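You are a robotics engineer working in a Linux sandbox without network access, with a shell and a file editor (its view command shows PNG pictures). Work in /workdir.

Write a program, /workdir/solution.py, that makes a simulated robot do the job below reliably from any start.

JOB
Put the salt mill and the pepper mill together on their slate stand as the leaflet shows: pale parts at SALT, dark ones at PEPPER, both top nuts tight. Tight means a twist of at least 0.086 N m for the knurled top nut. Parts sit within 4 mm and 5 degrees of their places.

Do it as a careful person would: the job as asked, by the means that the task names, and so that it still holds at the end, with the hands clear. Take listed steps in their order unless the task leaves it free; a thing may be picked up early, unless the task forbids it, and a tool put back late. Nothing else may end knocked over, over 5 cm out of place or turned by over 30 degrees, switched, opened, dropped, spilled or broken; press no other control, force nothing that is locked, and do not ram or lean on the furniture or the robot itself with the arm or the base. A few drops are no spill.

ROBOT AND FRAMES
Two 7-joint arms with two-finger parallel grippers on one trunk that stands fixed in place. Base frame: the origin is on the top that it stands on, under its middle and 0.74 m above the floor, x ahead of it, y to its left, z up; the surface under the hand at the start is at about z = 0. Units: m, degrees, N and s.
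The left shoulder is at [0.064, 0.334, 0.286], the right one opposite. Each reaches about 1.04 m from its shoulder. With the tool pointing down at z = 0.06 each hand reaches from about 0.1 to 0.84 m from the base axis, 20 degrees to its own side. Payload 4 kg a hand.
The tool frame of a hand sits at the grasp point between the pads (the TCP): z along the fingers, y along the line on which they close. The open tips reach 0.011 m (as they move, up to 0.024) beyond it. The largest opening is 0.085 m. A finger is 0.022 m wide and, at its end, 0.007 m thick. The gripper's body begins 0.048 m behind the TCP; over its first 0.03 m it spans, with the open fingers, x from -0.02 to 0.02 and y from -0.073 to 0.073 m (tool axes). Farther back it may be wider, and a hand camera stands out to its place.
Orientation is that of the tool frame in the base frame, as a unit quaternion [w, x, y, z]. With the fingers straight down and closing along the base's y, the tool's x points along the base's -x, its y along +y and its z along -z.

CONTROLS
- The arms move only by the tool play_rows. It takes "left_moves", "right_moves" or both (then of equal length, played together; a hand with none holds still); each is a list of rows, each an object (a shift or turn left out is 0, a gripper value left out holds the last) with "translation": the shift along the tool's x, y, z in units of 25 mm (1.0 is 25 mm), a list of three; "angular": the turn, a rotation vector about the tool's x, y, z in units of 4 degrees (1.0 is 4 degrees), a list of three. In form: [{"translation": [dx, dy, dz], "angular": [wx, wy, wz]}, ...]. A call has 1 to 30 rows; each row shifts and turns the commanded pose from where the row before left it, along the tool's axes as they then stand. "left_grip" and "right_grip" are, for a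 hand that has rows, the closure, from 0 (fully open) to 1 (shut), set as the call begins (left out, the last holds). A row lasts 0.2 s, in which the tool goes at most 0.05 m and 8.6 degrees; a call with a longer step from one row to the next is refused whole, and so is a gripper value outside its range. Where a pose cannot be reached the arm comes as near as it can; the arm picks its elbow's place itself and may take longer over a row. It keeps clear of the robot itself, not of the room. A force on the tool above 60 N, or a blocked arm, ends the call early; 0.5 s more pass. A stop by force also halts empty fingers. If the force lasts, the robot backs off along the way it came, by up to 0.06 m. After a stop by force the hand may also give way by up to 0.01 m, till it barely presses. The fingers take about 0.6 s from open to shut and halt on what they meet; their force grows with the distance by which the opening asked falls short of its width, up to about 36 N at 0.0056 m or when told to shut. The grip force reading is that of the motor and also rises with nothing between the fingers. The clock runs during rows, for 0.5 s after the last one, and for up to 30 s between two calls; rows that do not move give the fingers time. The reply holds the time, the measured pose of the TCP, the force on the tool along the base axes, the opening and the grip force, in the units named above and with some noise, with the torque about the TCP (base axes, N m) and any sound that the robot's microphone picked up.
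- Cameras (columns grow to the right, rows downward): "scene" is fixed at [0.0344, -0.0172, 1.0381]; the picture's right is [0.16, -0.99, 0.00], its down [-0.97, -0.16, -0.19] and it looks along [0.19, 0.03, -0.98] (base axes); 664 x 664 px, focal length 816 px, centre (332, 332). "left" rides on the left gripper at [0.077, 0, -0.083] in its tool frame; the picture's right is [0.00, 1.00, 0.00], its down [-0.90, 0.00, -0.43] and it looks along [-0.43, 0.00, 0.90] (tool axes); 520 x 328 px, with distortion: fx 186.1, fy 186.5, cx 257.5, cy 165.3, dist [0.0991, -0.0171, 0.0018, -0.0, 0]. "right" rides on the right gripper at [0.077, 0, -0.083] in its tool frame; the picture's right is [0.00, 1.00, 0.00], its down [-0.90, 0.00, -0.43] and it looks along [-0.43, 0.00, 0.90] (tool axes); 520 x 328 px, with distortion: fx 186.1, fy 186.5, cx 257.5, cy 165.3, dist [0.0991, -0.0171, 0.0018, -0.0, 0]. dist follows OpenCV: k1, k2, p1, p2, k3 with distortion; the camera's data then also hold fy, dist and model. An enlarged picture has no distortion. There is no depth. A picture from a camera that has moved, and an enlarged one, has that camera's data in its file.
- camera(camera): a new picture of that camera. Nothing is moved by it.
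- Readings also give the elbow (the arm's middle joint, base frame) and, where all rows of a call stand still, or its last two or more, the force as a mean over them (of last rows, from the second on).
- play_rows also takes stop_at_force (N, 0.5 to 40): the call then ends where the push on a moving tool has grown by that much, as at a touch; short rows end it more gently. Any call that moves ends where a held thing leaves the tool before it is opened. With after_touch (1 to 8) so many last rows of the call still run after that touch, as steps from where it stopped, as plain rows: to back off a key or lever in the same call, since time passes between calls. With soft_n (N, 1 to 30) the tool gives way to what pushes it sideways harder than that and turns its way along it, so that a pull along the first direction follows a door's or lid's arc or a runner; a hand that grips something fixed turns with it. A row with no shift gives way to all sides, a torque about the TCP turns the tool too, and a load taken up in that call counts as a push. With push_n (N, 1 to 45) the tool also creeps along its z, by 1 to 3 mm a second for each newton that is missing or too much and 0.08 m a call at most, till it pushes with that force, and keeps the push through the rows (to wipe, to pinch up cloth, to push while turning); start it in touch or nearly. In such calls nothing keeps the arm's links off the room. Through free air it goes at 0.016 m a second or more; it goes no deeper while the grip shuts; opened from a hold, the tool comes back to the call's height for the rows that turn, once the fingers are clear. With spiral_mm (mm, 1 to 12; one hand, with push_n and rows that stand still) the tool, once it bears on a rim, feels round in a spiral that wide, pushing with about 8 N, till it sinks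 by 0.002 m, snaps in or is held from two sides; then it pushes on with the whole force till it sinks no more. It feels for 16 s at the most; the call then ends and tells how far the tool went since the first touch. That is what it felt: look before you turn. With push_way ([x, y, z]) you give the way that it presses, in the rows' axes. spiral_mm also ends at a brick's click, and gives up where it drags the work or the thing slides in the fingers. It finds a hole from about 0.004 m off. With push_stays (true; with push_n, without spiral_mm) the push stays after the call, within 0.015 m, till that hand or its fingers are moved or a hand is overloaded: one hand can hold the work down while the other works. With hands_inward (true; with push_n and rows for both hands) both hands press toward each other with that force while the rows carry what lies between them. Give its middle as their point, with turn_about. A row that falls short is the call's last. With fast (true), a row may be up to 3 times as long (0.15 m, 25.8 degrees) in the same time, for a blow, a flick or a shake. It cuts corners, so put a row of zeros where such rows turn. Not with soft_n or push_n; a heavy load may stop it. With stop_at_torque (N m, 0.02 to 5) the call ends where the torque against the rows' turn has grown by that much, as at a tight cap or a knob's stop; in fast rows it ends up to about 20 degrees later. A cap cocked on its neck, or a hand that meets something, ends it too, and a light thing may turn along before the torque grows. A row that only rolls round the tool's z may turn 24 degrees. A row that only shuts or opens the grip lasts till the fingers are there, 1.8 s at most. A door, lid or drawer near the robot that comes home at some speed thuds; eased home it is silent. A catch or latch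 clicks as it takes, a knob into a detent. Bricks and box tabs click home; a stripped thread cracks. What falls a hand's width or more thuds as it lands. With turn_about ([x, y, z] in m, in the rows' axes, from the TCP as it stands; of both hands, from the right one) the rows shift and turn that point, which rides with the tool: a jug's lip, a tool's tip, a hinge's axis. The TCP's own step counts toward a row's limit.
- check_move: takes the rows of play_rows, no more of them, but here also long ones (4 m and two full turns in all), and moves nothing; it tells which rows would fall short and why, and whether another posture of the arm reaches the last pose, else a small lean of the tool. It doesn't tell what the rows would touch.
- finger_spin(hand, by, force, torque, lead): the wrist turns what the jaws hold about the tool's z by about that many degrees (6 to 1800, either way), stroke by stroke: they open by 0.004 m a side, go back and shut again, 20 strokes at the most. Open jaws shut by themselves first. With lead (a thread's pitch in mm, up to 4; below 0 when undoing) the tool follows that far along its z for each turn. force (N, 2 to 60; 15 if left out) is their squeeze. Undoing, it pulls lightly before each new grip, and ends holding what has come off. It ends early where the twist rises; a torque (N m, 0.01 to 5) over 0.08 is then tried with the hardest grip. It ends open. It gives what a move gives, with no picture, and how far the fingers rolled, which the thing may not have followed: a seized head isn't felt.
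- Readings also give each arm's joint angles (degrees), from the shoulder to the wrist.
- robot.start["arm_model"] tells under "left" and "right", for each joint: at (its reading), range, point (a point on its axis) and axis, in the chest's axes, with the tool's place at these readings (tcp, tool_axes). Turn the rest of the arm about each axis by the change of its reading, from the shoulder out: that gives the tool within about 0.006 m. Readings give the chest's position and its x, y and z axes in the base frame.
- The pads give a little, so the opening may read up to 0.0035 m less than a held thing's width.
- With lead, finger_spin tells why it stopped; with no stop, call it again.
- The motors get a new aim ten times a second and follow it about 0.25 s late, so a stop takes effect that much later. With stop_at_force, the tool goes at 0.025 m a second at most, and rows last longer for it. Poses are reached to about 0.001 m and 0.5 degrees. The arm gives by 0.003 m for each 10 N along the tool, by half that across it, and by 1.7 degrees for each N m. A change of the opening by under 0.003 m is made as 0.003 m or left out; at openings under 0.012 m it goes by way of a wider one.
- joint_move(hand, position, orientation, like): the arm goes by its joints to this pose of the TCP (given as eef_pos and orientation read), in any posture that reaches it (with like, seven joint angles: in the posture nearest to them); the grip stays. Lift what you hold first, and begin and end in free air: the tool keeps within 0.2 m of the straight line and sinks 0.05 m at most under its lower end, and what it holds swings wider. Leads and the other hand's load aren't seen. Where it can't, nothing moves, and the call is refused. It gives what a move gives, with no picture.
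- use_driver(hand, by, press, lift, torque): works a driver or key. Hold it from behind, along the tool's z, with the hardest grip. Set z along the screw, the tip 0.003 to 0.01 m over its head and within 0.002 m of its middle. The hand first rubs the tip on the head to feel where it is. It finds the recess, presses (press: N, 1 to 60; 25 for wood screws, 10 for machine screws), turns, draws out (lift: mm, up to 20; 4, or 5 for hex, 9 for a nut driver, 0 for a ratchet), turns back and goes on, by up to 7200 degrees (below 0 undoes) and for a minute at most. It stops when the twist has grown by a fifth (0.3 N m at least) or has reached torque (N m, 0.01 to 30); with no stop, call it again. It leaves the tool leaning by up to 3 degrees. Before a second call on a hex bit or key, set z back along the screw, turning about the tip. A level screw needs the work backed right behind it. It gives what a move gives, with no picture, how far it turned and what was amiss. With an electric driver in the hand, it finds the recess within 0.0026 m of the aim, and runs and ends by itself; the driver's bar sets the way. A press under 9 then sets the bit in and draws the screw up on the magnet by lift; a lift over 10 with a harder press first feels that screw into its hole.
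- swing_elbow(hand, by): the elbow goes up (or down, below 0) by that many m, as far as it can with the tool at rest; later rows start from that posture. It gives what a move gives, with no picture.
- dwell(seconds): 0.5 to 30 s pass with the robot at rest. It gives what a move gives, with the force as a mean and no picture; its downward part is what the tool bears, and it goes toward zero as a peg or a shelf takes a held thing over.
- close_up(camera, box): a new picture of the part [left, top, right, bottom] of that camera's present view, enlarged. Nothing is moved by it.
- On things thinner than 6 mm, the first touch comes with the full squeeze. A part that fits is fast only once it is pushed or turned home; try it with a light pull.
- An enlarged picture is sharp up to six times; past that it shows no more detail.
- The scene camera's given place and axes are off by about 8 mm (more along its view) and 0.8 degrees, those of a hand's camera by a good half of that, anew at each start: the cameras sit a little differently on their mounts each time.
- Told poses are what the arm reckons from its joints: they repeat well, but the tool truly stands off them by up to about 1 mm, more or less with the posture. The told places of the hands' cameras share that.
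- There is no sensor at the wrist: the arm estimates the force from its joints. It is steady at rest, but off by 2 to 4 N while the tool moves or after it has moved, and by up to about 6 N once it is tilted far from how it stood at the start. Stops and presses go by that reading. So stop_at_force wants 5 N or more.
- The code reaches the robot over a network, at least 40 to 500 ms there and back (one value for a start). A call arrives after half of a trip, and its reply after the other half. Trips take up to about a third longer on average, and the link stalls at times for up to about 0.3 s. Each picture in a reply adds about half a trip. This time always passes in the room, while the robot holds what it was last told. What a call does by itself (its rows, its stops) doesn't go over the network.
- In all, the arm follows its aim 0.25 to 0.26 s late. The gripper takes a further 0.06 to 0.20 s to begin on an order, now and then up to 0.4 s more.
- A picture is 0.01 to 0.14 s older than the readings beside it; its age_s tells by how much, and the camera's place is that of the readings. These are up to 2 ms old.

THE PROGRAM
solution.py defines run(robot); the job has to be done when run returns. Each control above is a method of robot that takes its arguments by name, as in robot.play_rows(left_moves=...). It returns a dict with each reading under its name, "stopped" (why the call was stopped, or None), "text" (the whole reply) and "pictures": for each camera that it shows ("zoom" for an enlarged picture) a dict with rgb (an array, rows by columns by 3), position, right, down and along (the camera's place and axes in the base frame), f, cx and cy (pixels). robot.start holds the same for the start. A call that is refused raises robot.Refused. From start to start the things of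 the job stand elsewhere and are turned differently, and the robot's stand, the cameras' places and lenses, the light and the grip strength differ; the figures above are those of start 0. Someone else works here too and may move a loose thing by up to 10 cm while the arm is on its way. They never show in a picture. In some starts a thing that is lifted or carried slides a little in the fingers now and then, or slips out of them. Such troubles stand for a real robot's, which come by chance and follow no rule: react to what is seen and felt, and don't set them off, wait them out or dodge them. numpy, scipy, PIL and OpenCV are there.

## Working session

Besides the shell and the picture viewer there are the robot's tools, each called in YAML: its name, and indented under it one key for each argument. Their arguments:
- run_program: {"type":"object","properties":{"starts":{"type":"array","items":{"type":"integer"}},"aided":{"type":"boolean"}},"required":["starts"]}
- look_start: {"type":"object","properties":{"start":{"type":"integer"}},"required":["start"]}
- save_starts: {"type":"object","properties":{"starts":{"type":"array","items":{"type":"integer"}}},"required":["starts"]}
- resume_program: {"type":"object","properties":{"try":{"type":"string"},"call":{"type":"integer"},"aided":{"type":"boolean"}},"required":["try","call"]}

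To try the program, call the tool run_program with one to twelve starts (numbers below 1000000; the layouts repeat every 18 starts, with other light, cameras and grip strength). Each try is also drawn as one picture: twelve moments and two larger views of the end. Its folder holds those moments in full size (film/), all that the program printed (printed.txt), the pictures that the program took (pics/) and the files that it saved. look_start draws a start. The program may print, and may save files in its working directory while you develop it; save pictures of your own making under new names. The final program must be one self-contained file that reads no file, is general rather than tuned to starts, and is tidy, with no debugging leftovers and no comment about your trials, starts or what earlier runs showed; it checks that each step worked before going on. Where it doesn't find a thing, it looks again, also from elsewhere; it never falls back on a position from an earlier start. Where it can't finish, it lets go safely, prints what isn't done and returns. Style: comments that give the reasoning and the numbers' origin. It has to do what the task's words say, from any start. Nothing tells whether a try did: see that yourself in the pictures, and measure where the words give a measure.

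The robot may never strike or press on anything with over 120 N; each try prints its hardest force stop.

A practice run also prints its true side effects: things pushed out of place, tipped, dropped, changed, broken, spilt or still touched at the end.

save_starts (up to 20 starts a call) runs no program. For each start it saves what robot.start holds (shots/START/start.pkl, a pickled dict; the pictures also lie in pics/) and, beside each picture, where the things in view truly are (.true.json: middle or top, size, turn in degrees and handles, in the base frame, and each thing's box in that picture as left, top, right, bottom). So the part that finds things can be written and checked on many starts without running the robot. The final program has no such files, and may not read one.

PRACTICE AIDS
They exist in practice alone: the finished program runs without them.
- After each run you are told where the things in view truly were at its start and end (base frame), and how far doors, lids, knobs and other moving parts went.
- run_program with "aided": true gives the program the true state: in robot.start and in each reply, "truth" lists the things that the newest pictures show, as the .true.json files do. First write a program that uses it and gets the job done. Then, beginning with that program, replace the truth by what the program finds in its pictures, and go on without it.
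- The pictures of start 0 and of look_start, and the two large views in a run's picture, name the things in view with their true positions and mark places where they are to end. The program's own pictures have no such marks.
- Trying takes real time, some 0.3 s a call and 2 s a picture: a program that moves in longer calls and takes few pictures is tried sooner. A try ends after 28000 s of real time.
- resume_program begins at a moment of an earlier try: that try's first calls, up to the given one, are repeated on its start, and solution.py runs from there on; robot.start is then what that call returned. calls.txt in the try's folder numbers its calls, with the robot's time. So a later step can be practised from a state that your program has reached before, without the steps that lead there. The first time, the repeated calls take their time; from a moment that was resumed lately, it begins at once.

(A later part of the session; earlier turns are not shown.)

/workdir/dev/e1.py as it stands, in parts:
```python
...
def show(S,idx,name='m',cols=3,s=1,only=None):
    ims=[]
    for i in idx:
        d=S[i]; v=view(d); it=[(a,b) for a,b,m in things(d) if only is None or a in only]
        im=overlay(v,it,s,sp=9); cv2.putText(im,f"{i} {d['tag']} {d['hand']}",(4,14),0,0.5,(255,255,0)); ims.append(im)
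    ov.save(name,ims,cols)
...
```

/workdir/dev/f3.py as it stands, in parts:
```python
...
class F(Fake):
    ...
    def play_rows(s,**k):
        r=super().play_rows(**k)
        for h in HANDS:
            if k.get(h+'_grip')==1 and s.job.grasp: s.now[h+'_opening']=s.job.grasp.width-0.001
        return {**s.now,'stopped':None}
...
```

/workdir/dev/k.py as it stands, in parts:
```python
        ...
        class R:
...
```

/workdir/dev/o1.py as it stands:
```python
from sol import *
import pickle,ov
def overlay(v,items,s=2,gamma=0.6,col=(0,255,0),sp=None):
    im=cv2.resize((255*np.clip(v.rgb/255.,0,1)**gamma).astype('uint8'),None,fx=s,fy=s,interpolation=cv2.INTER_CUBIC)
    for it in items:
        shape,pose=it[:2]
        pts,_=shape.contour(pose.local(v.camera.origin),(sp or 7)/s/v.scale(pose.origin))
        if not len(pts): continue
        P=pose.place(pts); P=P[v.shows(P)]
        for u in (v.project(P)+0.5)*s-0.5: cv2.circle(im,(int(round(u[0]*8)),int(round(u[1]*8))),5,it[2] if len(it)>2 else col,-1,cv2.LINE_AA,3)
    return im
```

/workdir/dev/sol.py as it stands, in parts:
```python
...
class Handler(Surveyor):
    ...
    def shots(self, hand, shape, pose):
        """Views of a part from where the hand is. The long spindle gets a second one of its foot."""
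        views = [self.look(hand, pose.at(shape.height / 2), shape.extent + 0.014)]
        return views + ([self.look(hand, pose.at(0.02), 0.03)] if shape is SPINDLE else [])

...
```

run_program:
  starts: [24,27,20,30,18,34]

```text
start 24: the program ran to its end; ended at 656 s after 325 calls; force stops 0; side effects: none; picture: runs/025_start24/film.png
truly, at the start (base frame, m): mill spindle middle [0.42, 0.14, 0.069], turned 24.0 degrees; salt grinding ring middle [0.042, -0.163, 0.007], turned -36.0 degrees; salt mill barrel middle [0.228, 0.299, 0.046], turned -116.0 degrees; drive plate middle [0.466, 0.008, 0.006], turned -3.0 degrees; salt mill head middle [0.12, -0.102, 0.02], turned 9.0 degrees; mill spindle middle [0.071, 0.087, 0.069], turned 116.0 degrees; pepper grinding ring middle [0.108, 0.019, 0.007], turned -67.0 degrees; pepper mill barrel middle [0.411, -0.199, 0.046], turned -74.0 degrees; drive plate middle [0.224, -0.198, 0.006], turned 68.0 degrees; pepper mill head middle [0.398, 0.269, 0.02], turned -40.0 degrees; knurled top nut middle [0.328, 0.299, 0.009], turned 33.0 degrees; knurled top nut middle [0.32, -0.123, 0.009], turned -7.0 degrees; leaflet middle [0.618, 0.008, 0.133], turned -87.0 degrees; spindle block middle [0.373, 0.01, 0.009], turned -90.0 degrees; slate mill stand middle [0.248, 0.01, 0.018], turned -90.0 degrees
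truly, at the end (base frame, m): mill spindle middle [0.255, 0.065, 0.098], turned 0.0 degrees; salt grinding ring middle [0.254, 0.065, 0.047], turned -81.0 degrees; salt mill barrel middle [0.243, 0.57, 0.027], turned 88.0 degrees; drive plate middle [0.466, 0.008, 0.006], turned -3.0 degrees; salt mill head middle [0.12, -0.102, 0.02], turned 9.0 degrees; mill spindle middle [0.256, -0.045, 0.098], turned 91.0 degrees; pepper grinding ring middle [0.257, -0.045, 0.047], turned -68.0 degrees; pepper mill barrel middle [0.411, -0.199, 0.046], turned -74.0 degrees; pepper mill head middle [0.398, 0.269, 0.02], turned -40.0 degrees; knurled top nut middle [0.328, 0.299, 0.009], turned 33.0 degrees; knurled top nut middle [0.32, -0.123, 0.009], turned -7.0 degrees
salt mill, barrel: the barrel is not in the fingers; looking again
salt mill, barrel: no barrel was found; looking again
Stopped: there is no free way.
undone ['barrel of the salt mill', 'barrel of the pepper mill', 'drive plate of the salt mill', 'drive plate of the pepper mill', 'head of the salt mill', 'head of the pepper mill', 'top nut of the salt mill', 'top nut of the pepper mill'] clock 656.2 cpu 194.985412077 rss 319

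start 27: the program ran to its end; ended at 1292 s after 471 calls; force stops 0; side effects: none; picture: runs/025_start27/film.png
truly, at the start (base frame, m): mill spindle middle [0.467, -0.094, 0.069], turned 99.0 degrees; salt grinding ring middle [0.111, -0.098, 0.007], turned -134.0 degrees; salt mill barrel middle [0.351, 0.075, 0.046], turned 176.0 degrees; drive plate middle [0.157, 0.09, 0.006], turned 129.0 degrees; salt mill head middle [0.275, -0.246, 0.02], turned -37.0 degrees; mill spindle middle [0.363, -0.152, 0.069], turned 95.0 degrees; pepper grinding ring middle [0.275, 0.222, 0.007], turned 178.0 degrees; pepper mill barrel middle [0.422, -0.262, 0.046], turned -172.0 degrees; drive plate middle [0.084, -0.186, 0.006], turned 170.0 degrees; pepper mill head middle [0.354, 0.283, 0.02], turned 155.0 degrees; knurled top nut middle [0.392, 0.154, 0.009], turned -179.0 degrees; knurled top nut middle [0.421, -0.152, 0.009], turned 115.0 degrees; spindle block middle [0.373, -0.04, 0.009], turned -90.0 degrees; leaflet middle [0.603, -0.018, 0.133], turned -89.0 degrees; slate mill stand middle [0.248, -0.04, 0.018], turned -90.0 degrees
truly, at the end (base frame, m): salt mill barrel middle [0.255, 0.015, 0.072], turned 174.0 degrees; salt mill head middle [0.255, 0.015, 0.138], turned -39.0 degrees; pepper mill barrel middle [0.256, -0.093, 0.072], turned -177.0 degrees; pepper mill head middle [0.256, -0.094, 0.138], turned 150.0 degrees; knurled top nut middle [0.256, 0.015, 0.166], turned 151.0 degrees; knurled top nut middle [0.256, -0.095, 0.166], turned 80.0 degrees; star face plate middle [0.348, -0.498, 0.01], turned -54.0 degrees
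undone [] clock 1292.0 cpu 80.285191682 rss 312

start 20: the program ran to its end; ended at 1707 s after 714 calls; force stops 0; side effects: sl face was pushed out of place; picture: runs/025_start20/film.png
truly, at the start (base frame, m): mill spindle middle [0.329, -0.228, 0.069], turned 8.0 degrees; salt grinding ring middle [0.045, -0.212, 0.007], turned 99.0 degrees; salt mill barrel middle [0.252, 0.095, 0.046], turned 106.0 degrees; drive plate middle [0.154, 0.001, 0.006], turned 54.0 degrees; salt mill head middle [0.244, -0.334, 0.02], turned 71.0 degrees; mill spindle middle [0.449, -0.111, 0.069], turned 166.0 degrees; pepper grinding ring middle [0.194, 0.221, 0.007], turned -117.0 degrees; pepper mill barrel middle [0.443, -0.246, 0.046], turned -15.0 degrees; drive plate middle [0.146, -0.163, 0.006], turned -119.0 degrees; pepper mill head middle [0.383, 0.201, 0.02], turned 64.0 degrees; knurled top nut middle [0.393, 0.113, 0.009], turned 54.0 degrees; knurled top nut middle [0.221, -0.238, 0.009], turned 68.0 degrees; leaflet middle [0.608, -0.099, 0.133], turned -86.0 degrees; spindle block middle [0.373, -0.09, 0.009], turned -90.0 degrees; slate mill stand middle [0.248, -0.09, 0.018], turned -90.0 degrees
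truly, at the end (base frame, m): salt mill barrel middle [0.256, -0.036, 0.072], turned 100.0 degrees; salt mill head middle [0.257, -0.035, 0.138], turned 154.0 degrees; mill spindle middle [0.256, -0.035, 0.098], turned 176.0 degrees; pepper mill barrel middle [0.257, -0.145, 0.072], turned -21.0 degrees; pepper mill head middle [0.255, -0.145, 0.138], turned 61.0 degrees; knurled top nut middle [0.256, -0.145, 0.166], turned -6.0 degrees; knurled top nut middle [0.256, -0.035, 0.166], turned 32.0 degrees; star face plate middle [0.357, -0.496, 0.01], turned -41.0 degrees
salt mill, barrel: the barrel is no longer where it was; looking again
salt mill, top nut: stopped in row 7 (left hand): the held thing left the tool; the commanded pose is now the measured one; looking again
pepper mill, top nut: the fingers met something on the way down to the top nut; looking again
pepper mill, top nut: the top nut is not in the fingers; looking again
undone [] clock 1706.8 cpu 155.567886443 rss 325

start 30: the program ran to its end; ended at 1544 s after 548 calls; force stops 0; side effects: none; picture: runs/025_start30/film.png
truly, at the start (base frame, m): mill spindle middle [0.103, 0.046, 0.069], turned 135.0 degrees; salt grinding ring middle [0.139, -0.136, 0.007], turned 71.0 degrees; salt mill barrel middle [0.328, 0.149, 0.046], turned 21.0 degrees; drive plate middle [0.189, 0.061, 0.006], turned 160.0 degrees; salt mill head middle [0.467, -0.063, 0.02], turned 80.0 degrees; mill spindle middle [0.473, -0.176, 0.069], turned 57.0 degrees; pepper grinding ring middle [0.064, -0.203, 0.007], turned 71.0 degrees; pepper mill barrel middle [0.289, -0.318, 0.046], turned 126.0 degrees; drive plate middle [0.254, 0.049, 0.006], turned 85.0 degrees; pepper mill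 head middle [0.237, 0.173, 0.02], turned 18.0 degrees; knurled top nut middle [0.383, 0.059, 0.009], turned -143.0 degrees; knurled top nut middle [0.328, -0.225, 0.009], turned -40.0 degrees; leaflet middle [0.624, -0.097, 0.133], turned -89.0 degrees; spindle block middle [0.373, -0.09, 0.009], turned -90.0 degrees; slate mill stand middle [0.248, -0.09, 0.018], turned -90.0 degrees
truly, at the end (base frame, m): salt mill barrel middle [0.257, -0.035, 0.072], turned 15.0 degrees; salt mill head middle [0.257, -0.035, 0.138], turned 74.0 degrees; mill spindle middle [0.256, -0.145, 0.098], turned 86.0 degrees; pepper mill barrel middle [0.257, -0.145, 0.072], turned -168.0 degrees; drive plate middle [0.256, -0.145, 0.12], turned 77.0 degrees; pepper mill head middle [0.256, -0.145, 0.138], turned 9.0 degrees; knurled top nut middle [0.256, -0.035, 0.166], turned -173.0 degrees; knurled top nut middle [0.256, -0.145, 0.166], turned -78.0 degrees; star face plate middle [0.348, -0.547, 0.01], turned -54.0 degrees
pepper mill, head: the head is no longer where it was; looking again
undone [] clock 1544.1 cpu 102.573585075 rss 317

start 18: the program ran to its end; ended at 1489 s after 616 calls; force stops 0; side effects: none; picture: runs/025_start18/film.png
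truly, at the start (base frame, m): mill spindle middle [0.464, -0.028, 0.046], turned 83.0 degrees; salt grinding ring middle [0.315, -0.239, 0.007], turned -28.0 degrees; salt mill barrel middle [0.235, 0.261, 0.046], turned -121.0 degrees; drive plate middle [0.263, 0.164, 0.006], turned 172.0 degrees; salt mill head middle [0.406, -0.207, 0.02], turned -28.0 degrees; mill spindle middle [0.051, 0.109, 0.069], turned 74.0 degrees; pepper grinding ring middle [0.097, 0.003, 0.007], turned -3.0 degrees; pepper mill barrel middle [0.202, -0.241, 0.046], turned 94.0 degrees; drive plate middle [0.324, -0.161, 0.006], turned 89.0 degrees; pepper mill head middle [0.375, 0.216, 0.02], turned -66.0 degrees; knurled top nut middle [0.277, -0.012, 0.009], turned 66.0 degrees; knurled top nut middle [0.156, -0.179, 0.009], turned 15.0 degrees; spindle block middle [0.369, -0.008, 0.009], turned -99.0 degrees; leaflet middle [0.571, 0.041, 0.133], turned -87.0 degrees; slate mill stand middle [0.198, -0.04, 0.018], turned -90.0 degrees
truly, at the end (base frame, m): mill spindle middle [0.206, -0.095, 0.098], turned -94.0 degrees; salt mill barrel middle [0.207, 0.015, 0.072], turned 147.0 degrees; salt mill head middle [0.205, 0.015, 0.138], turned -33.0 degrees; pepper mill barrel middle [0.205, -0.096, 0.072], turned 149.0 degrees; pepper mill head middle [0.205, -0.095, 0.138], turned -71.0 degrees; knurled top nut middle [0.206, 0.015, 0.166], turned 45.0 degrees; knurled top nut middle [0.206, -0.095, 0.166], turned -20.0 degrees; star face plate middle [0.298, -0.497, 0.01], turned -54.0 degrees
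undone [] clock 1489.3 cpu 122.973905572 rss 344

start 34: the program ran to its end; ended at 1425 s after 554 calls; force stops 0; side effects: none; picture: runs/025_start34/film.png
truly, at the start (base frame, m): mill spindle middle [0.213, 0.249, 0.069], turned 86.0 degrees; salt grinding ring middle [0.14, 0.083, 0.007], turned 73.0 degrees; salt mill barrel middle [0.383, 0.355, 0.046], turned 164.0 degrees; salt mill head middle [0.259, -0.074, 0.02], turned -164.0 degrees; mill spindle middle [0.364, 0.0, 0.069], turned 13.0 degrees; pepper grinding ring middle [-0.001, 0.237, 0.007], turned 114.0 degrees; pepper mill barrel middle [0.356, -0.083, 0.046], turned 77.0 degrees; drive plate middle [0.138, -0.041, 0.006], turned 150.0 degrees; pepper mill head middle [0.211, 0.366, 0.02], turned -89.0 degrees; knurled top nut middle [0.3, 0.344, 0.009], turned 117.0 degrees; knurled top nut middle [0.417, -0.146, 0.009], turned -84.0 degrees; leaflet middle [0.575, 0.093, 0.133], turned -91.0 degrees; spindle block middle [0.373, 0.11, 0.009], turned -90.0 degrees; slate mill stand middle [0.248, 0.11, 0.018], turned -90.0 degrees
truly, at the end (base frame, m): mill spindle middle [0.256, 0.165, 0.098], turned 88.0 degrees; salt mill barrel middle [0.257, 0.166, 0.072], turned 144.0 degrees; salt mill head middle [0.256, 0.166, 0.138], turned -168.0 degrees; mill spindle middle [0.256, 0.055, 0.098], turned -5.0 degrees; pepper mill barrel middle [0.256, 0.054, 0.072], turned 68.0 degrees; pepper mill head middle [0.257, 0.054, 0.138], turned -165.0 degrees; knurled top nut middle [0.256, 0.165, 0.166], turned 62.0 degrees; knurled top nut middle [0.256, 0.055, 0.166], turned -117.0 degrees; star face plate middle [0.348, -0.348, 0.01], turned -54.0 degrees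; leaflet middle [0.627, -0.58, 0.133], turned -90.0 degrees; leaflet middle [0.575, 0.093, 0.133], turned -91.0 degrees
pepper mill, grinding ring: the grinding ring is not in the fingers; looking again
undone [] clock 1424.9 cpu 105.752305251 rss 318
```

```bash
cd /workdir/runs; sed -n '/DONE grinding ring pepper/,$p' 025_start24/notes.txt | cut -c1-230; echo; tail -75 025_start24/calls.txt | cut -c1-200 | head -40
```

```text
DONE grinding ring pepper 449.9
grasp barrel left -10 None False 97.15
pick barrel left [0.39, 0.41, -0.15] 0.89 1.0
still head 0.83 1.0
  grip 51.7 52.5 [-0.4, -0.17, 0.2]
TROUBLE 469.6 the barrel is not in the fingers
still stand 0.86 0.56
still leaflet 0.85 0.75
still block 0.94 1.0
still barrel 0.81 1.0
still head 0.91 1.0
still head 0.76 1.0
still drive plate 0.79 1.0
still drive plate 0.71 1.0
still top nut 0.84 1.0
still top nut 0.74 1.0
likely barrel [-33.21, -368.3, 36.94] 55.96 0.39
inspect barrel [3.27, -1.1, -0.79] 0.18 1.0 [(92, 0.26), (75, 0.25), (88, 0.25), (88, 0.25), (143, 0.24)]
likely barrel [-43.83, -54.44, 49.09] 145.06 0.36
inspect barrel [0.35, -5.42, 3.14] 0.18 1.0 [(83, 0.28), (98, 0.25), (82, 0.25), (47, 0.23), (65, 0.21)]
likely barrel [221.29, 81.8, 75.81] 31.01 0.32
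inspect barrel [2.03, -3.51, 0.78] 0.14 0.98 [(69, 0.24), (111, 0.24), (82, 0.23), (90, 0.19), (28, 0.16)]
likely barrel [-17.0, -338.16, 43.39] 74.29 0.25
inspect barrel [-4.88, 1.28, 1.54] 0.12 0.71 [(99, 0.2), (154, 0.18), (82, 0.18), (31, 0.16), (74, 0.14)]
TROUBLE 656.2 no barrel was found
survey failed there is no free way
survey failed there is no free way
survey failed there is no free way

251 479.9 s close_up
252 482.5 s joint_move
253 484.9 s joint_move
254 487.1 s joint_move
255 489.5 s joint_move
256 489.6 s close_up
257 492.4 s joint_move
258 492.4 s close_up
259 494.9 s joint_move
260 495.0 s close_up
261 497.5 s joint_move
262 497.6 s close_up
263 500.3 s joint_move
264 502.9 s joint_move
265 504.6 s joint_move
266 504.6 s close_up
267 506.9 s joint_move
268 507.0 s close_up
269 509.8 s joint_move
270 512.4 s joint_move
271 515.0 s joint_move
272 517.6 s joint_move
273 517.7 s close_up
274 519.9 s joint_move
275 519.9 s close_up
276 522.6 s joint_move
277 522.7 s close_up
278 525.3 s joint_move
279 525.4 s close_up
280 547.0 s joint_move
281 548.8 s joint_move
282 550.6 s joint_move
283 550.7 s close_up
284 553.4 s joint_move
285 553.5 s close_up
286 568.0 s joint_move
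287 568.1 s close_up
288 572.6 s joint_move
289 574.6 s joint_move
290 576.1 s joint_move
```

View /workdir/runs/025_start24/film.png

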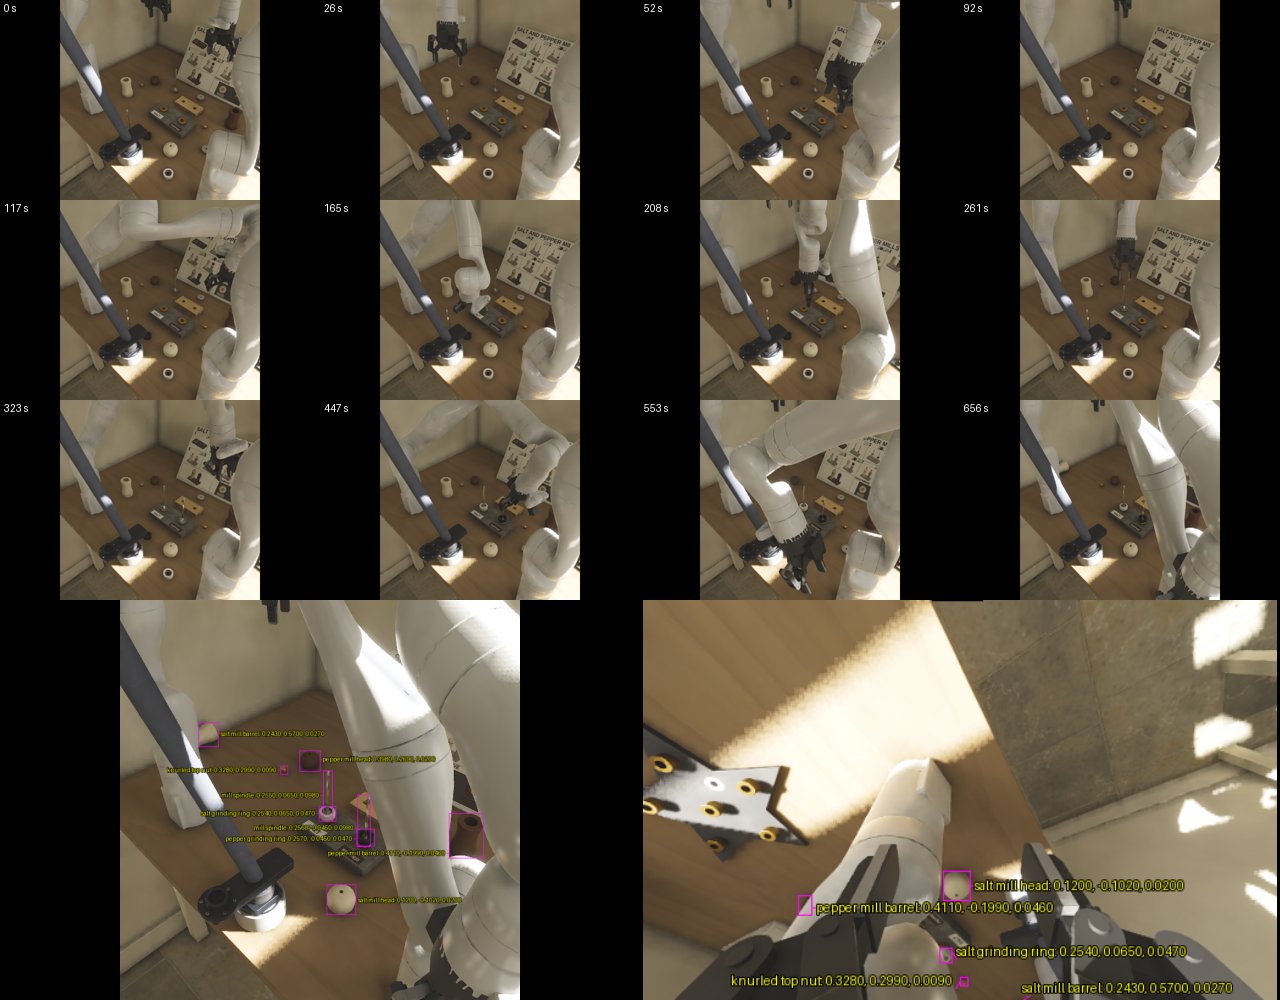

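```bash
cd /workdir/runs; sed -n '230,252p' 025_start24/calls.txt | cut -c1-200; ls 025_start24 025_start24/film; ls 025_start24/pics | tail -5; echo; sed -n '/DONE head pepper/,$p' 025_start20/notes.txt | grep -v '^still' | cut -c1-230
```

```text
230 446.8 s close_up
231 449.9 s joint_move
232 450.0 s close_up
233 452.5 s play_rows
234 454.9 s joint_move
235 457.2 s joint_move
236 459.4 s joint_move
237 461.8 s joint_move
238 461.9 s close_up
239 462.1 s close_up
240 463.0 s play_rows
241 466.2 s play_rows
242 467.9 s play_rows
243 469.6 s play_rows
244 470.1 s play_rows
245 471.5 s play_rows
246 473.4 s joint_move
247 475.3 s joint_move
248 477.1 s joint_move
249 477.2 s close_up
250 479.8 s joint_move
251 479.9 s close_up
252 482.5 s joint_move
025_start24:
calls.txt
film
film.png
notes.txt
pics
printed.txt
shots.pkl
solution.py

025_start24/film:
00_0s.png
01_26s.png
02_52s.png
03_92s.png
04_117s.png
05_165s.png
06_208s.png
07_261s.png
08_323s.png
09_447s.png
10_553s.png
11_656s.png
361_zoom.png
364_zoom.json
364_zoom.png
372_zoom.json
372_zoom.png

DONE head pepper 899.3
grasp top nut left 0 None False 26.77
pick top nut left [-0.24, 0.42, -0.21] 0.93 1.0
  grip 20.0 20.0 [-0.13, -0.45, -0.16]
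TROUBLE 920.1 stopped in row 7 (left hand): the held thing left the tool; the commanded pose is now the measured one
likely top nut [316.45, -484.24, 12.46] 28.47 0.82
inspect top nut [-3.67, 2.77, -0.17] 0.61 1.0 [(26, 0.63), (153, 0.61), (54, 0.59), (138, 0.56), (131, 0.54)]
grasp top nut left 0 None False 26.77
pick top nut left [0.28, -0.42, -0.21] 0.92 1.0
  grip 19.3 20.0 [0.33, 0.19, 0.14]
  held [-0.01, 0.16, -0.0] [-0.08, -0.33] 0.97 [-1.01, -0.27, 1.71] [0.24, 3.19] 0.91
  tip [-0.34, 0.21, -0.0] 0.95 [-0.79, -0.94, 117.02]
  down [0.0, 0.0] 0.4 [-1.2, -0.4, 4.9] False
  spin None 900.0 [0.45, 1.66, -2.0] 4.39
  spin None 900.0 [2.35, -0.94, -4.1] 2.29
  spin the twist at the wrist rose to the torque asked for 397.0 [0.55, 0.16, -5.5] 0.89
  spin the twist at the wrist rose to the torque asked for 49.0 [0.25, 0.46, -5.7] 0.69
inspect top nut [0.34, -0.03, -0.58] 0.86 1.0 [(1, 0.88), (2, 0.88), (21, 0.81)]
  home? [0.19, -0.09, -0.58] 0.0
DONE top nut salt 1257.6
grasp top nut right -15 0 False 24.5
pick top nut right [0.01, -0.5, 0.0] 0.56 1.0
  grip 22.0 20.0 [-0.31, -0.89, 4.33]
inspect top nut [2.27, 1.7, 4.14] 0.51 1.0 [(23, 0.62), (0, 0.53), (24, 0.51), (59, 0.5), (109, 0.48)]
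grasp top nut right -20 0 False 24.38
pick top nut right [0.6, -1.0, 0.0] 0.82 1.0
TROUBLE 1319.9 the fingers met something on the way down to the top nut
likely top nut [312.35, -441.89, 18.05] 39.47 0.77
inspect top nut [0.5, 1.61, 1.88] 0.62 1.0 [(41, 0.64), (56, 0.59), (25, 0.56), (101, 0.53), (88, 0.5)]
grasp top nut right 0 None False 29.27
pick top nut right [6.53, -2.83, 0.0] 0.53 1.0
  grip 0.0 20.0 [2.2, -0.55, 2.81]
TROUBLE 1391.3 the top nut is not in the fingers
likely top nut [354.12, 74.39, 7.04] 20.39 0.68
inspect top nut [1.46, -0.48, 0.84] 0.77 1.0 [(4, 0.88), (19, 0.87), (178, 0.86), (22, 0.79), (165, 0.76)]
grasp top nut left 0 None False 26.77
pick top nut left [-0.15, 0.01, 0.0] 0.82 1.0
  grip 19.6 20.0 [0.07, -0.08, 0.03]
  held [0.32, -0.29, -0.0] [0.18, 0.16] 0.86 [-1.74, -0.09, 1.24] [-0.13, -5.44] 0.98
  tip [-0.24, 0.09, -0.0] 0.74 [1.27, 0.65, 117.39]
  down [0.0, 0.0] -1.17 [-0.7, 0.5, 2.1] False
  spin None 900.0 [4.95, 6.04, 0.9] 6.89
  spin None 900.0 [-0.75, 1.34, -1.1] 4.89
  spin the twist at the wrist rose to the torque asked for 374.0 [0.15, 0.14, -1.6] 4.39
  spin the twist at the wrist rose to the torque asked for 2.0 [-0.25, 0.14, -1.8] 4.19
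inspect top nut [0.08, -0.34, -0.62] 0.88 1.0 [(0, 0.9), (3, 0.89), (30, 0.75)]
  home? [0.07, -0.34, -0.62] 0.0
DONE top nut pepper 1701.7
```

View /workdir/runs/025_start20/film.png

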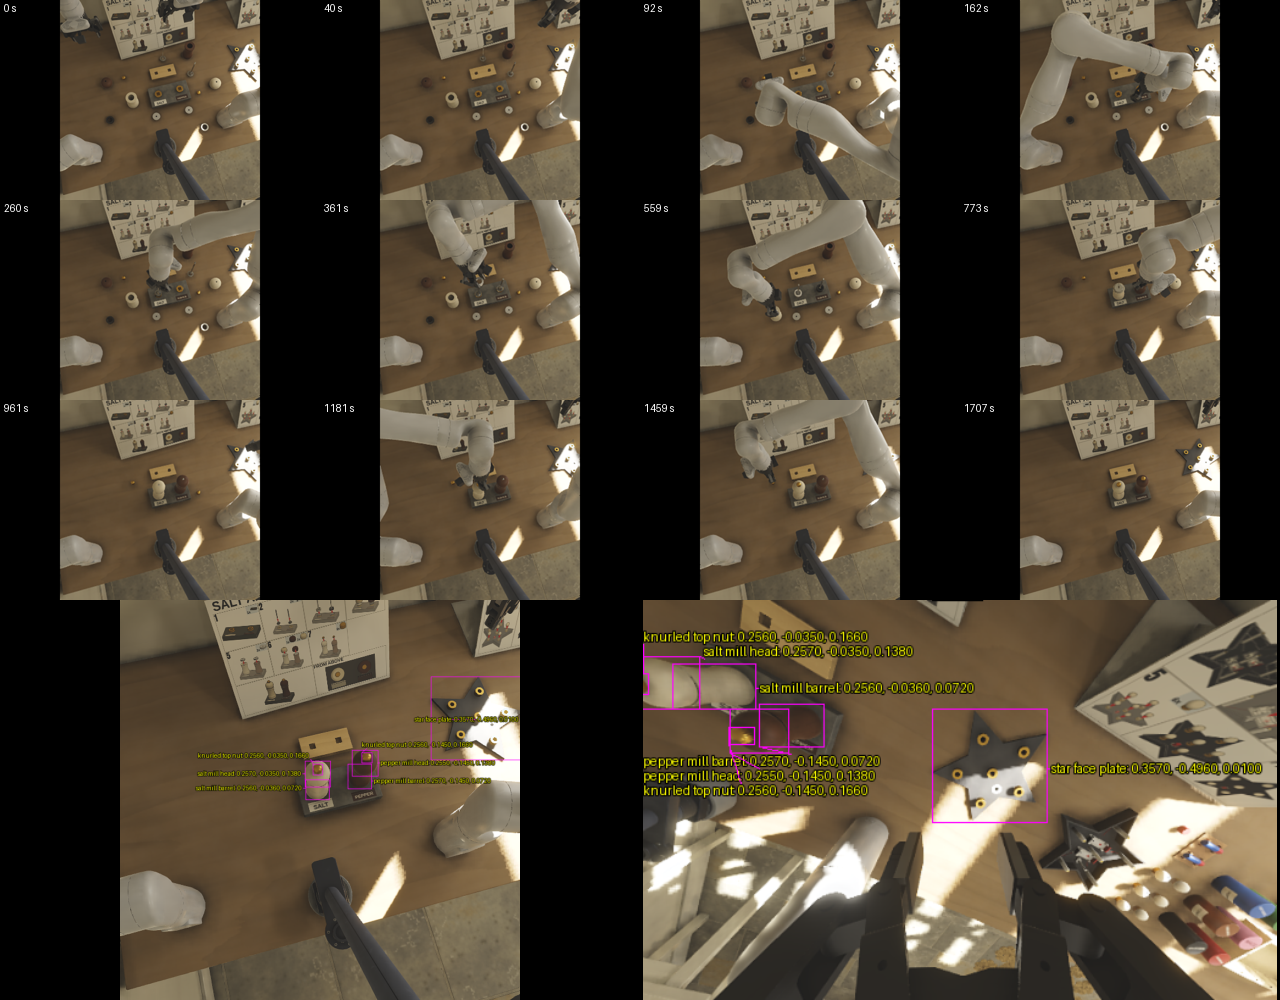

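```bash
cd /workdir/runs; for d in 0[0-9][0-9]_start*; do [ -f $d/notes.txt ] && echo "$d: $(grep -c DONE $d/notes.txt) | $(grep TROUBLE $d/notes.txt | head -4 | cut -c9-62 | tr '\n' ';')"; done | cut -c1-260
```

```text
018_start0: 1 | 381.7 the spindle cannot be reached;463.8 the spindle cannot be reached;560.6 the spindle cannot be reached;670.8 the spindle cannot be reached;
018_start14: 1 | 324.0 the spindle cannot be reached;394.1 the spindle cannot be reached;528.3 the spindle cannot be reached;626.5 the spindle cannot be reached;
018_start15: 10 | 329.8 a spindle nearby has been moved;1133.2 the top nut is no longer where it was;1230.2 the top nut is no longer where it was;1861.2 stopped in row 8 (right hand): the force on the;
018_start16: 12 | 
018_start2: 12 | 
018_start3: 0 | 
018_start4: 0 | 
018_start5: 1 | 442.9 play_rows was refused: row 1 steps farther than ;
018_start6: 0 | 
018_start7: 1 | 263.9 stopped in row 13 (right hand): the held thing l;508.6 no spindle was found;665.9 no spindle was found;855.4 no spindle was found;
018_start8: 0 | 
018_start9: 12 | 
019_start0: 0 | 
020_start0: 0 | 
021_start0: 0 | 
021_start1: 0 | 
021_start16: 0 | 
021_start2: 0 | 
022_start0: 12 | 742.9 the barrel is not in the fingers;
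022_start14: 12 | 
022_start15: 12 | 
022_start4: 12 | 835.5 a head nearby has been moved;
022_start5: 5 | 583.4 stopped in row 5 (right hand): the held thing le;776.4 the arm took another posture than the one asked ;943.3 no barrel was found;1189.8 no barrel was found;
022_start7: 12 | 
023_start10: 12 | 
023_start11: 12 | 
023_start13: 12 | 
023_start17: 12 | 
023_start19: 12 | 448.1 stopped in row 9 (right hand): the held thing le;
023_start5: 12 | 
024_start20: 5 | 817.2 the barrel cannot be reached;863.5 the barrel cannot be reached;918.4 the barrel cannot be reached;994.6 the barrel cannot be reached;
024_start21: 12 | 673.0 stopped in row 13 (right hand): the held thing l;
024_start24: 10 | 489.2 the spindle lies askew in the fingers;744.8 the grinding ring is not in the fingers;1437.4 stopped in row 5 (left hand): the held thing le;1949.7 the head lies askew in the fingers;
024_start26: 5 | 453.3 no spindle was found;591.3 no spindle was found;1197.3 the barrel cannot be reached;1255.4 the barrel cannot be reached;
024_start27: 5 | 886.3 the barrel cannot be reached;937.1 the barrel cannot be reached;990.3 the barrel cannot be reached;1051.2 the barrel cannot be reached;
024_start30: 10 | 1149.3 there is no free way;
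025_start18: 12 | 
025_start20: 12 | 471.7 the barrel is no longer where it was;920.1 stopped in row 7 (left hand): the held thing lef;1319.9 the fingers met something on the way down to th;1391.3 the top nut is not in the fingers;
025_start24: 4 | 469.6 the barrel is not in the fingers;656.2 no barrel was found;
025_start27: 12 | 
025_start30: 12 | 837.6 the head is no longer where it was;
025_start34: 12 | 437.3 the grinding ring is not in the fingers;
```

```bash
cd /workdir/runs; ls | tr '\n' ' '; echo; grep -A12 TROUBLE 025_start34/notes.txt | grep -v ^still | cut -c1-200; grep -B5 TROUBLE 025_start34/notes.txt | cut -c1-200;  grep -A22 TROUBLE 025_start34/notes.txt | tail -9| cut -c1-200; cat /workdir/dev/e1.py | head -30; cat /workdir/dev/d0.py
```

```text
002_start1 003_start6 004_start0 005_start4 006_start9 007_start1 008_start7 009_start7 010_start12 011_start3 011_start9 012_start9 013_start9 014_start9 015_start9 016_start0 016_start1 016_start14 016_start2 016_start3 016_start4 016_start5 016_start6 016_start7 016_start8 017_start1 018_start0 018_start14 018_start15 018_start16 018_start2 018_start3 018_start4 018_start5 018_start6 018_start7 018_start8 018_start9 019_start0 020_start0 021_start0 021_start1 021_start16 021_start2 022_start0 022_start14 022_start15 022_start4 022_start5 022_start7 023_start10 023_start11 023_start13 023_start17 023_start19 023_start5 024_start20 024_start21 024_start24 024_start26 024_start27 024_start30 025_start18 025_start20 025_start24 025_start27 025_start30 025_start34 
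TROUBLE 437.3 the grinding ring is not in the fingers
likely grinding ring [-49.97, 272.25, 6.75] 1.05 0.79
  home? [1.5, -0.57, 1.37] 0.0
DONE grinding ring salt 415.1
grasp grinding ring left -25 None False 27.78
pick grinding ring left [1.16, 0.36, 0.13] 0.93 1.0
  grip 0.0 37.0 [-0.17, 0.64, -0.41]
TROUBLE 437.3 the grinding ring is not in the fingers
grasp grinding ring left -25 None False 27.78
pick grinding ring left [-0.01, 0.01, -0.79] 0.9 1.0
  grip 35.6 37.0 [0.15, 0.24, -0.41]
  held [0.07, -0.3, 0.03] [-0.02, -0.5] 0.97 [0.2, -0.31, -0.12] [-0.0, -0.43] 0.97
  down [0.0, 0.0] 0.81 [0.2, -0.1, 3.6] True
inspect grinding ring [-0.26, 0.01, 0.71] 0.88 0.81 [(1, 0.9), (1, 0.88), (1, 0.88)]
  home? [0.2, 0.29, 1.65] 0.0
DONE grinding ring pepper 591.3
grasp barrel left -10 None False 97.15
from d0 import *
import sys
NM={s.name:s for s in PARTS+(STAND,BLOCK)}
def things(d): return [(NM[n],Pose(*p),m) for n,p,m,_ in d['things']]
def show(S,idx,name='m',cols=3,s=1,only=None):
    ims=[]
    for i in idx:
        d=S[i]; v=view(d); it=[(a,b) for a,b,m in things(d) if only is None or a in only]
        im=overlay(v,it,s,sp=9); cv2.putText(im,f"{i} {d['tag']} {d['hand']}",(4,14),0,0.5,(255,255,0)); ims.append(im)
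    ov.save(name,ims,cols)
if __name__=='__main__':
    S=shots(sys.argv[1])
    if len(sys.argv)==2: print(' '.join(f"{i}:{d['tag'][:6]}" for i,d in enumerate(S)))
    else: show(S,list(map(int,sys.argv[2:])))
from sol import *
import pickle,ov,json,glob
from o1 import overlay
np.set_printoptions(precision=2,suppress=True,linewidth=200)
SH={'spindle':SPINDLE,'ring':RING,'barrel':BARREL,'plate':PLATE,'head':HEAD,'nut':NUT}
def shots(run):
    f=open(glob.glob(f'/workdir/runs/{run}/shots.pkl')[0],'rb'); S=[]
    while True:
        try: x=pickle.load(f)
        except Exception: return S
        if isinstance(x,list): return x
        S.append(x)
def view(d,err=None):
    v=View(d['pic'],Pose(*d['told']),d['err'] if err is None else err,d['target']); v.screen=(np.frombuffer(__import__('zlib').decompress(d['screen']),'float16').reshape(v.screen.shape) if isinstance(d['screen'],bytes) else d['screen']).astype('float32'); v.hand=d['hand']; v.tag=d['tag']; v.rgb=d['pic']['rgb']; return v
def truth(n):
    T={(t['name'],tuple(t['centre'])):t for f in glob.glob(f'/workdir/shots/{n%18}/pics/*.true.json') for t in json.load(open(f))['things']}
    return list(T.values())
if __name__=='__main__':
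    S=shots('016_start0'); V=[view(d) for d in S if d['tag']=='over']
    print([v.size for v in V],[round(v.scale(d['target'])) for v,d in zip(V,S)])
    ims=[]
    for v in V:
        im=(255*(v.rgb/255.)**0.7).astype('uint8'); im[np.isfinite(v.screen)]//=2; ims.append(im)
    ov.save('m',ims,3)
```

```bash
cd /workdir; cp solution.py /tmp/sol_dev.py; cat > solution.py <<'EOF'
import numpy as np
from scipy.spatial.transform import Rotation
def run(robot):
    s=robot.start
    print(s['text'][:600])
    w,x,y,z=s['left_orientation']; R=Rotation.from_quat([x,y,z,w]).as_matrix()
    up=R.T@np.array([0,0,0.008])/0.025
    r=robot.play_rows(left_moves=[{'translation':up.tolist()}]*5)
    print(r['clock'],r['stopped'],r['left_opening'],r['left_eef_pos'],r['left_contact_force'],r.get('sound'),r['text'][:300])
    for i in range(5):
        r=robot.camera(camera='left'); print(r['clock'] if 'clock' in r else None, r.get('left_opening'))
    r=robot.dwell(seconds=2); print(r['text'][:400])
    robot.camera(camera='left'); robot.camera(camera='scene')
EOF
grep -B7 TROUBLE runs/022_start0/notes.txt | head -9 | cut -c1-200;  grep -A30 TROUBLE runs/022_start0/notes.txt | grep -v ^still | head -5 | cut -c1-200; echo; grep -B6 -m1 TROUBLE runs/022_start5/notes.txt | cut -c1-200; cat runs/022_start5/printed.txt | cut -c1-300 | head
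```

```text
  down [0.6, 1.04] 0.71 [2.4, 0.9, 0.6] True
inspect barrel [-1.09, -1.86, -0.71] 0.8 [(178, 0.2), (135, 0.17), (94, 0.17), (86, 0.14), (5, 0.13)]
  home? [0.25, 0.94, 0.44] 0.0
DONE barrel salt 720.8
grasp barrel right -10 None False 97.15
pick barrel right [0.23, -0.24, 0.59] 0.76 1.0
  grip 0.0 52.5 [-0.61, -0.4, -0.05]
TROUBLE 742.9 the barrel is not in the fingers
TROUBLE 742.9 the barrel is not in the fingers
likely barrel [199.6, -305.68, 46.56] 0.39 0.64
inspect barrel [0.13, -0.03, -1.07] 0.69 [(0, 0.69), (0, 0.69), (9, 0.28), (176, 0.27), (23, 0.23)]
grasp barrel right -20 None False 98.12
pick barrel right [-0.04, 0.25, 0.6] 0.8 1.0

  home? [1.45, 0.61, 0.22] 0.0
DONE barrel salt 566.4
grasp barrel right -20 None False 98.12
pick barrel right [0.21, -0.39, 0.01] 0.79 1.0
still head 0.99 0.22
  grip 50.9 52.5 [-0.24, 0.06, 0.06]
TROUBLE 583.4 stopped in row 5 (right hand): the held thing left the tool; the commanded pose is now the measured one
pepper mill, barrel: stopped in row 5 (right hand): the held thing left the tool; the commanded pose is now the measured one; looking again
pepper mill, barrel: the arm took another posture than the one asked for; looking again
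pepper mill, barrel: no barrel was found; looking again
pepper mill, barrel: no barrel was found; looking again
Stopped: the arm took another posture than the one asked for.
undone ['barrel of the pepper mill', 'drive plate of the salt mill', 'drive plate of the pepper mill', 'head of the salt mill', 'head of the pepper mill', 'top nut of the salt mill', 'top nut of the pepper mill'] clock 1342.3 cpu 203.935159264 rss 332
```

resume_program:
  try: "025_start24"
  call: 242

```text
start 24: the program ran to its end; ended at 473 s after 9 calls; force stops 0; side effects: none; picture: runs/026_start24/film.png
truly, at the start (base frame, m): mill spindle middle [0.42, 0.14, 0.069], turned 24.0 degrees; salt grinding ring middle [0.042, -0.163, 0.007], turned -36.0 degrees; salt mill barrel middle [0.228, 0.299, 0.046], turned -116.0 degrees; drive plate middle [0.466, 0.008, 0.006], turned -3.0 degrees; salt mill head middle [0.12, -0.102, 0.02], turned 9.0 degrees; mill spindle middle [0.071, 0.087, 0.069], turned 116.0 degrees; pepper grinding ring middle [0.108, 0.019, 0.007], turned -67.0 degrees; pepper mill barrel middle [0.411, -0.199, 0.046], turned -74.0 degrees; drive plate middle [0.224, -0.198, 0.006], turned 68.0 degrees; pepper mill head middle [0.398, 0.269, 0.02], turned -40.0 degrees; knurled top nut middle [0.328, 0.299, 0.009], turned 33.0 degrees; knurled top nut middle [0.32, -0.123, 0.009], turned -7.0 degrees; leaflet middle [0.618, 0.008, 0.133], turned -87.0 degrees; spindle block middle [0.373, 0.01, 0.009], turned -90.0 degrees; slate mill stand middle [0.248, 0.01, 0.018], turned -90.0 degrees
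truly, at the end (base frame, m): mill spindle middle [0.255, 0.065, 0.098], turned 0.0 degrees; salt grinding ring middle [0.254, 0.065, 0.047], turned -81.0 degrees; salt mill barrel middle [0.173, 0.355, 0.027], turned -135.0 degrees; drive plate middle [0.466, 0.008, 0.006], turned -3.0 degrees; salt mill head middle [0.12, -0.102, 0.02], turned 9.0 degrees; mill spindle middle [0.256, -0.045, 0.098], turned 91.0 degrees; pepper grinding ring middle [0.257, -0.045, 0.047], turned -68.0 degrees; pepper mill barrel middle [0.411, -0.199, 0.046], turned -74.0 degrees; drive plate middle [0.224, -0.198, 0.006], turned 68.0 degrees; pepper mill head middle [0.398, 0.269, 0.02], turned -40.0 degrees; knurled top nut middle [0.328, 0.299, 0.009], turned 33.0 degrees; knurled top nut middle [0.32, -0.123, 0.009], turned -7.0 degrees; slate mill stand middle [0.248, 0.01, 0.018], turned -90.0 degrees; spindle block middle [0.373, 0.01, 0.009], turned -90.0 degrees; star face plate middle [0.348, -0.448, 0.01], turned -54.0 degrees
clock: 467.9
left_eef_pos: [0.2292, 0.2974, 0.0973]
left_orientation: [-0.083, 0.258, 0.962, 0.023]
left_contact_force: [0.1, 1.0, -0.2]
left_mean force: [0.38, 0.25, -0.16]
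left_ft_torque: [-0.09, 0.03, 0.11]
left_opening: 0.0517
left_grip_force: 44.0
left_joint angles: [-110.9, -38.6, -95.3, 142.0, -42.1, 50.6, -101.3]
left_elbow: [0.144, 0.076, 0.6109]
right_eef_pos: [0.3798, -0.3996, 0.4004]
right_orientation: [-0.002, -0.501, 0.866, -0.001]
right_contact_force: [-0.5, 0.4, -2.2]
right_mean force: [-0.57, 0.53, -2.17]
right_ft_torque: [-0.1, -0.03, -0.33]
right_opening: 0.0616
right_grip_f
469.4 None 0.0491 [0.2291, 0.2978, 0.1376] [-0.2, 1.0, -0.1] None clock: 469.4
left_eef_pos: [0.2291, 0.2978, 0.1376]
left_orientation: [-0.083, 0.258, 0.962, 0.023]
left_contact_force: [-0.2, 1.0, -0.1]
left_ft_torque: [-0.31, 0.01, 0.17]
left_opening: 0.0491
left_grip_force: 2.8
left_joint angles: [-101.9, -35.2, -84.6, 138.1, -32.9, 57.8, -108.6]
left_elbow: [0
None None
None None
None None
None None
None None
clock: 472.7
left_eef_pos: [0.2292, 0.2977, 0.1375]
left_orientation: [-0.083, 0.258, 0.962, 0.023]
left_contact_force: [-0.2, 1.0, 0.0]
left_mean force: [-0.16, 1.11, -0.04]
left_ft_torque: [-0.29, 0.01, 0.17]
left_opening: 0.0
left_grip_force: 31.3
left_joint angles: [-101.9, -35.2, -84.6, 138.1, -32.9, 57.8, -108.6]
left_elbow: [0.1001, 0.085, 0.6261]
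right_eef_pos: [0.3798, -0.3996, 0.4004]
ri
```

```bash
cd /workdir/runs/026_start24; ls pics film; cat calls.txt | tail -12; python3 - <<'EOF'
import glob,cv2,numpy as np
fs=sorted(f for f in glob.glob('pics/*_left.png'))
print(fs)
ims=[cv2.imread(f) for f in fs][-8:]
while len(ims)%2: ims.append(ims[0]*0)
cv2.imwrite('/workdir/v/m.png',np.vstack([np.hstack(ims[i:i+2]) for i in range(0,len(ims),2)]))
EOF
```

```text
film:
00_0s.png
01_26s.png
02_52s.png
03_81s.png
04_103s.png
05_130s.png
06_174s.png
07_220s.png
08_275s.png
09_342s.png
10_422s.png
11_473s.png

pics:
285_left.json
285_left.png
286_left.json
286_left.png
287_left.json
287_left.png
288_left.json
288_left.png
289_left.json
289_left.png
292_left.json
292_left.png
293_scene.json
293_scene.png
240 463.0 s play_rows
241 466.2 s play_rows
242 467.9 s play_rows
243 469.4 s play_rows
244 469.5 s camera
245 469.7 s camera
246 469.8 s camera
247 469.9 s camera
248 470.1 s camera
249 472.7 s dwell
250 472.8 s camera
251 472.9 s camera
['pics/285_left.png', 'pics/286_left.png', 'pics/287_left.png', 'pics/288_left.png', 'pics/289_left.png', 'pics/292_left.png']
```

View /workdir/v/m.png

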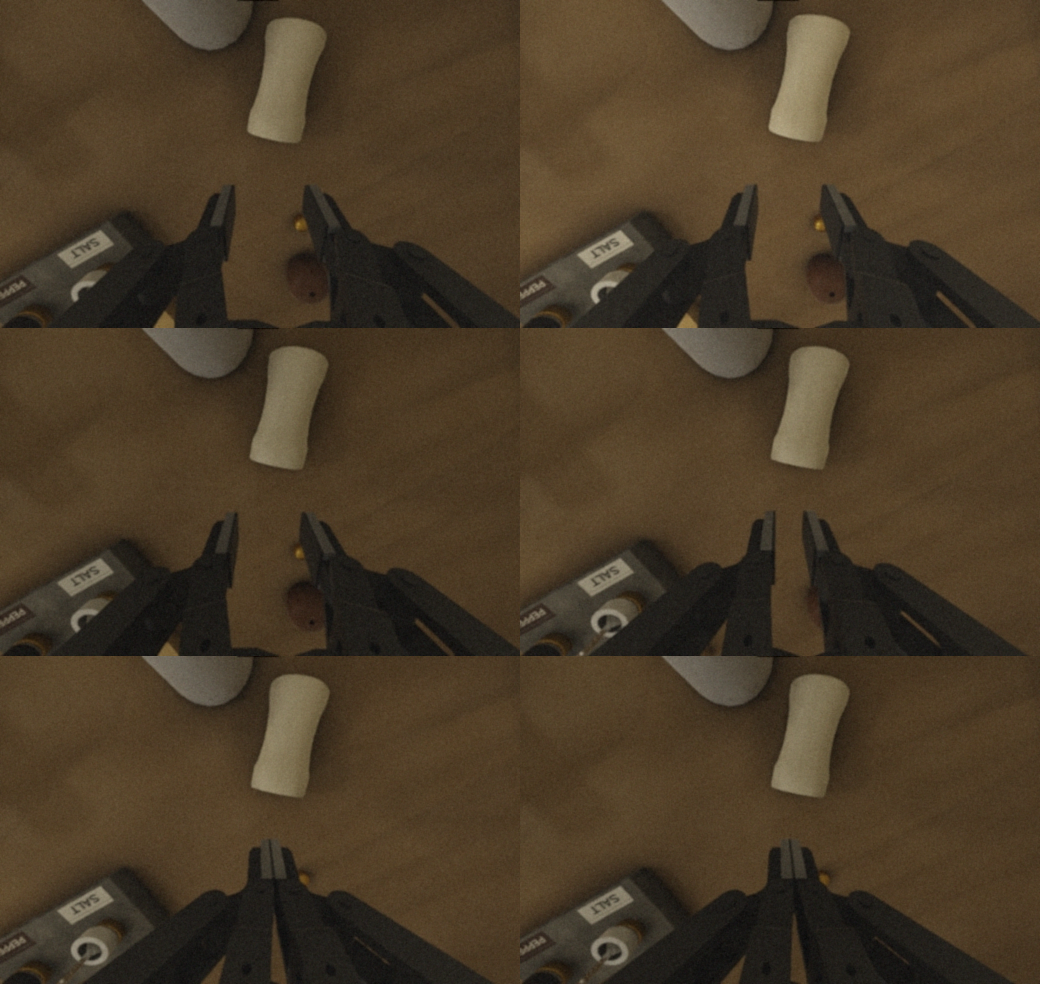

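```bash
cd /workdir/dev; python3 - <<'EOF'
from e1 import *
S=shots('025_start24')
idx=[i for i,d in enumerate(S) if d['clock']>461][:9]
print([(i,S[i]['tag'],S[i]['clock'],S[i]['target']) for i in idx])
show(S,idx,cols=3,only=[])
EOF
```

```text
[(62, 'locate', 461.8, array([0.23, 0.3 , 0.05])), (63, 'check_neighbours', 461.8, array([0.23, 0.3 , 0.05])), (64, 'overview', 477.1, array([0.43, 0.3 , 0.02])), (65, 'overview', 479.8, array([0.24, 0.3 , 0.02])), (66, 'overview', 489.5, array([0.05, 0.3 , 0.02])), (67, 'overview', 492.4, array([0.05, 0.1 , 0.02])), (68, 'overview', 494.9, array([0.24, 0.1 , 0.02])), (69, 'overview', 497.5, array([0.43, 0.1 , 0.02])), (70, 'overview', 504.6, array([ 0.43, -0.3 ,  0.02]))]
```

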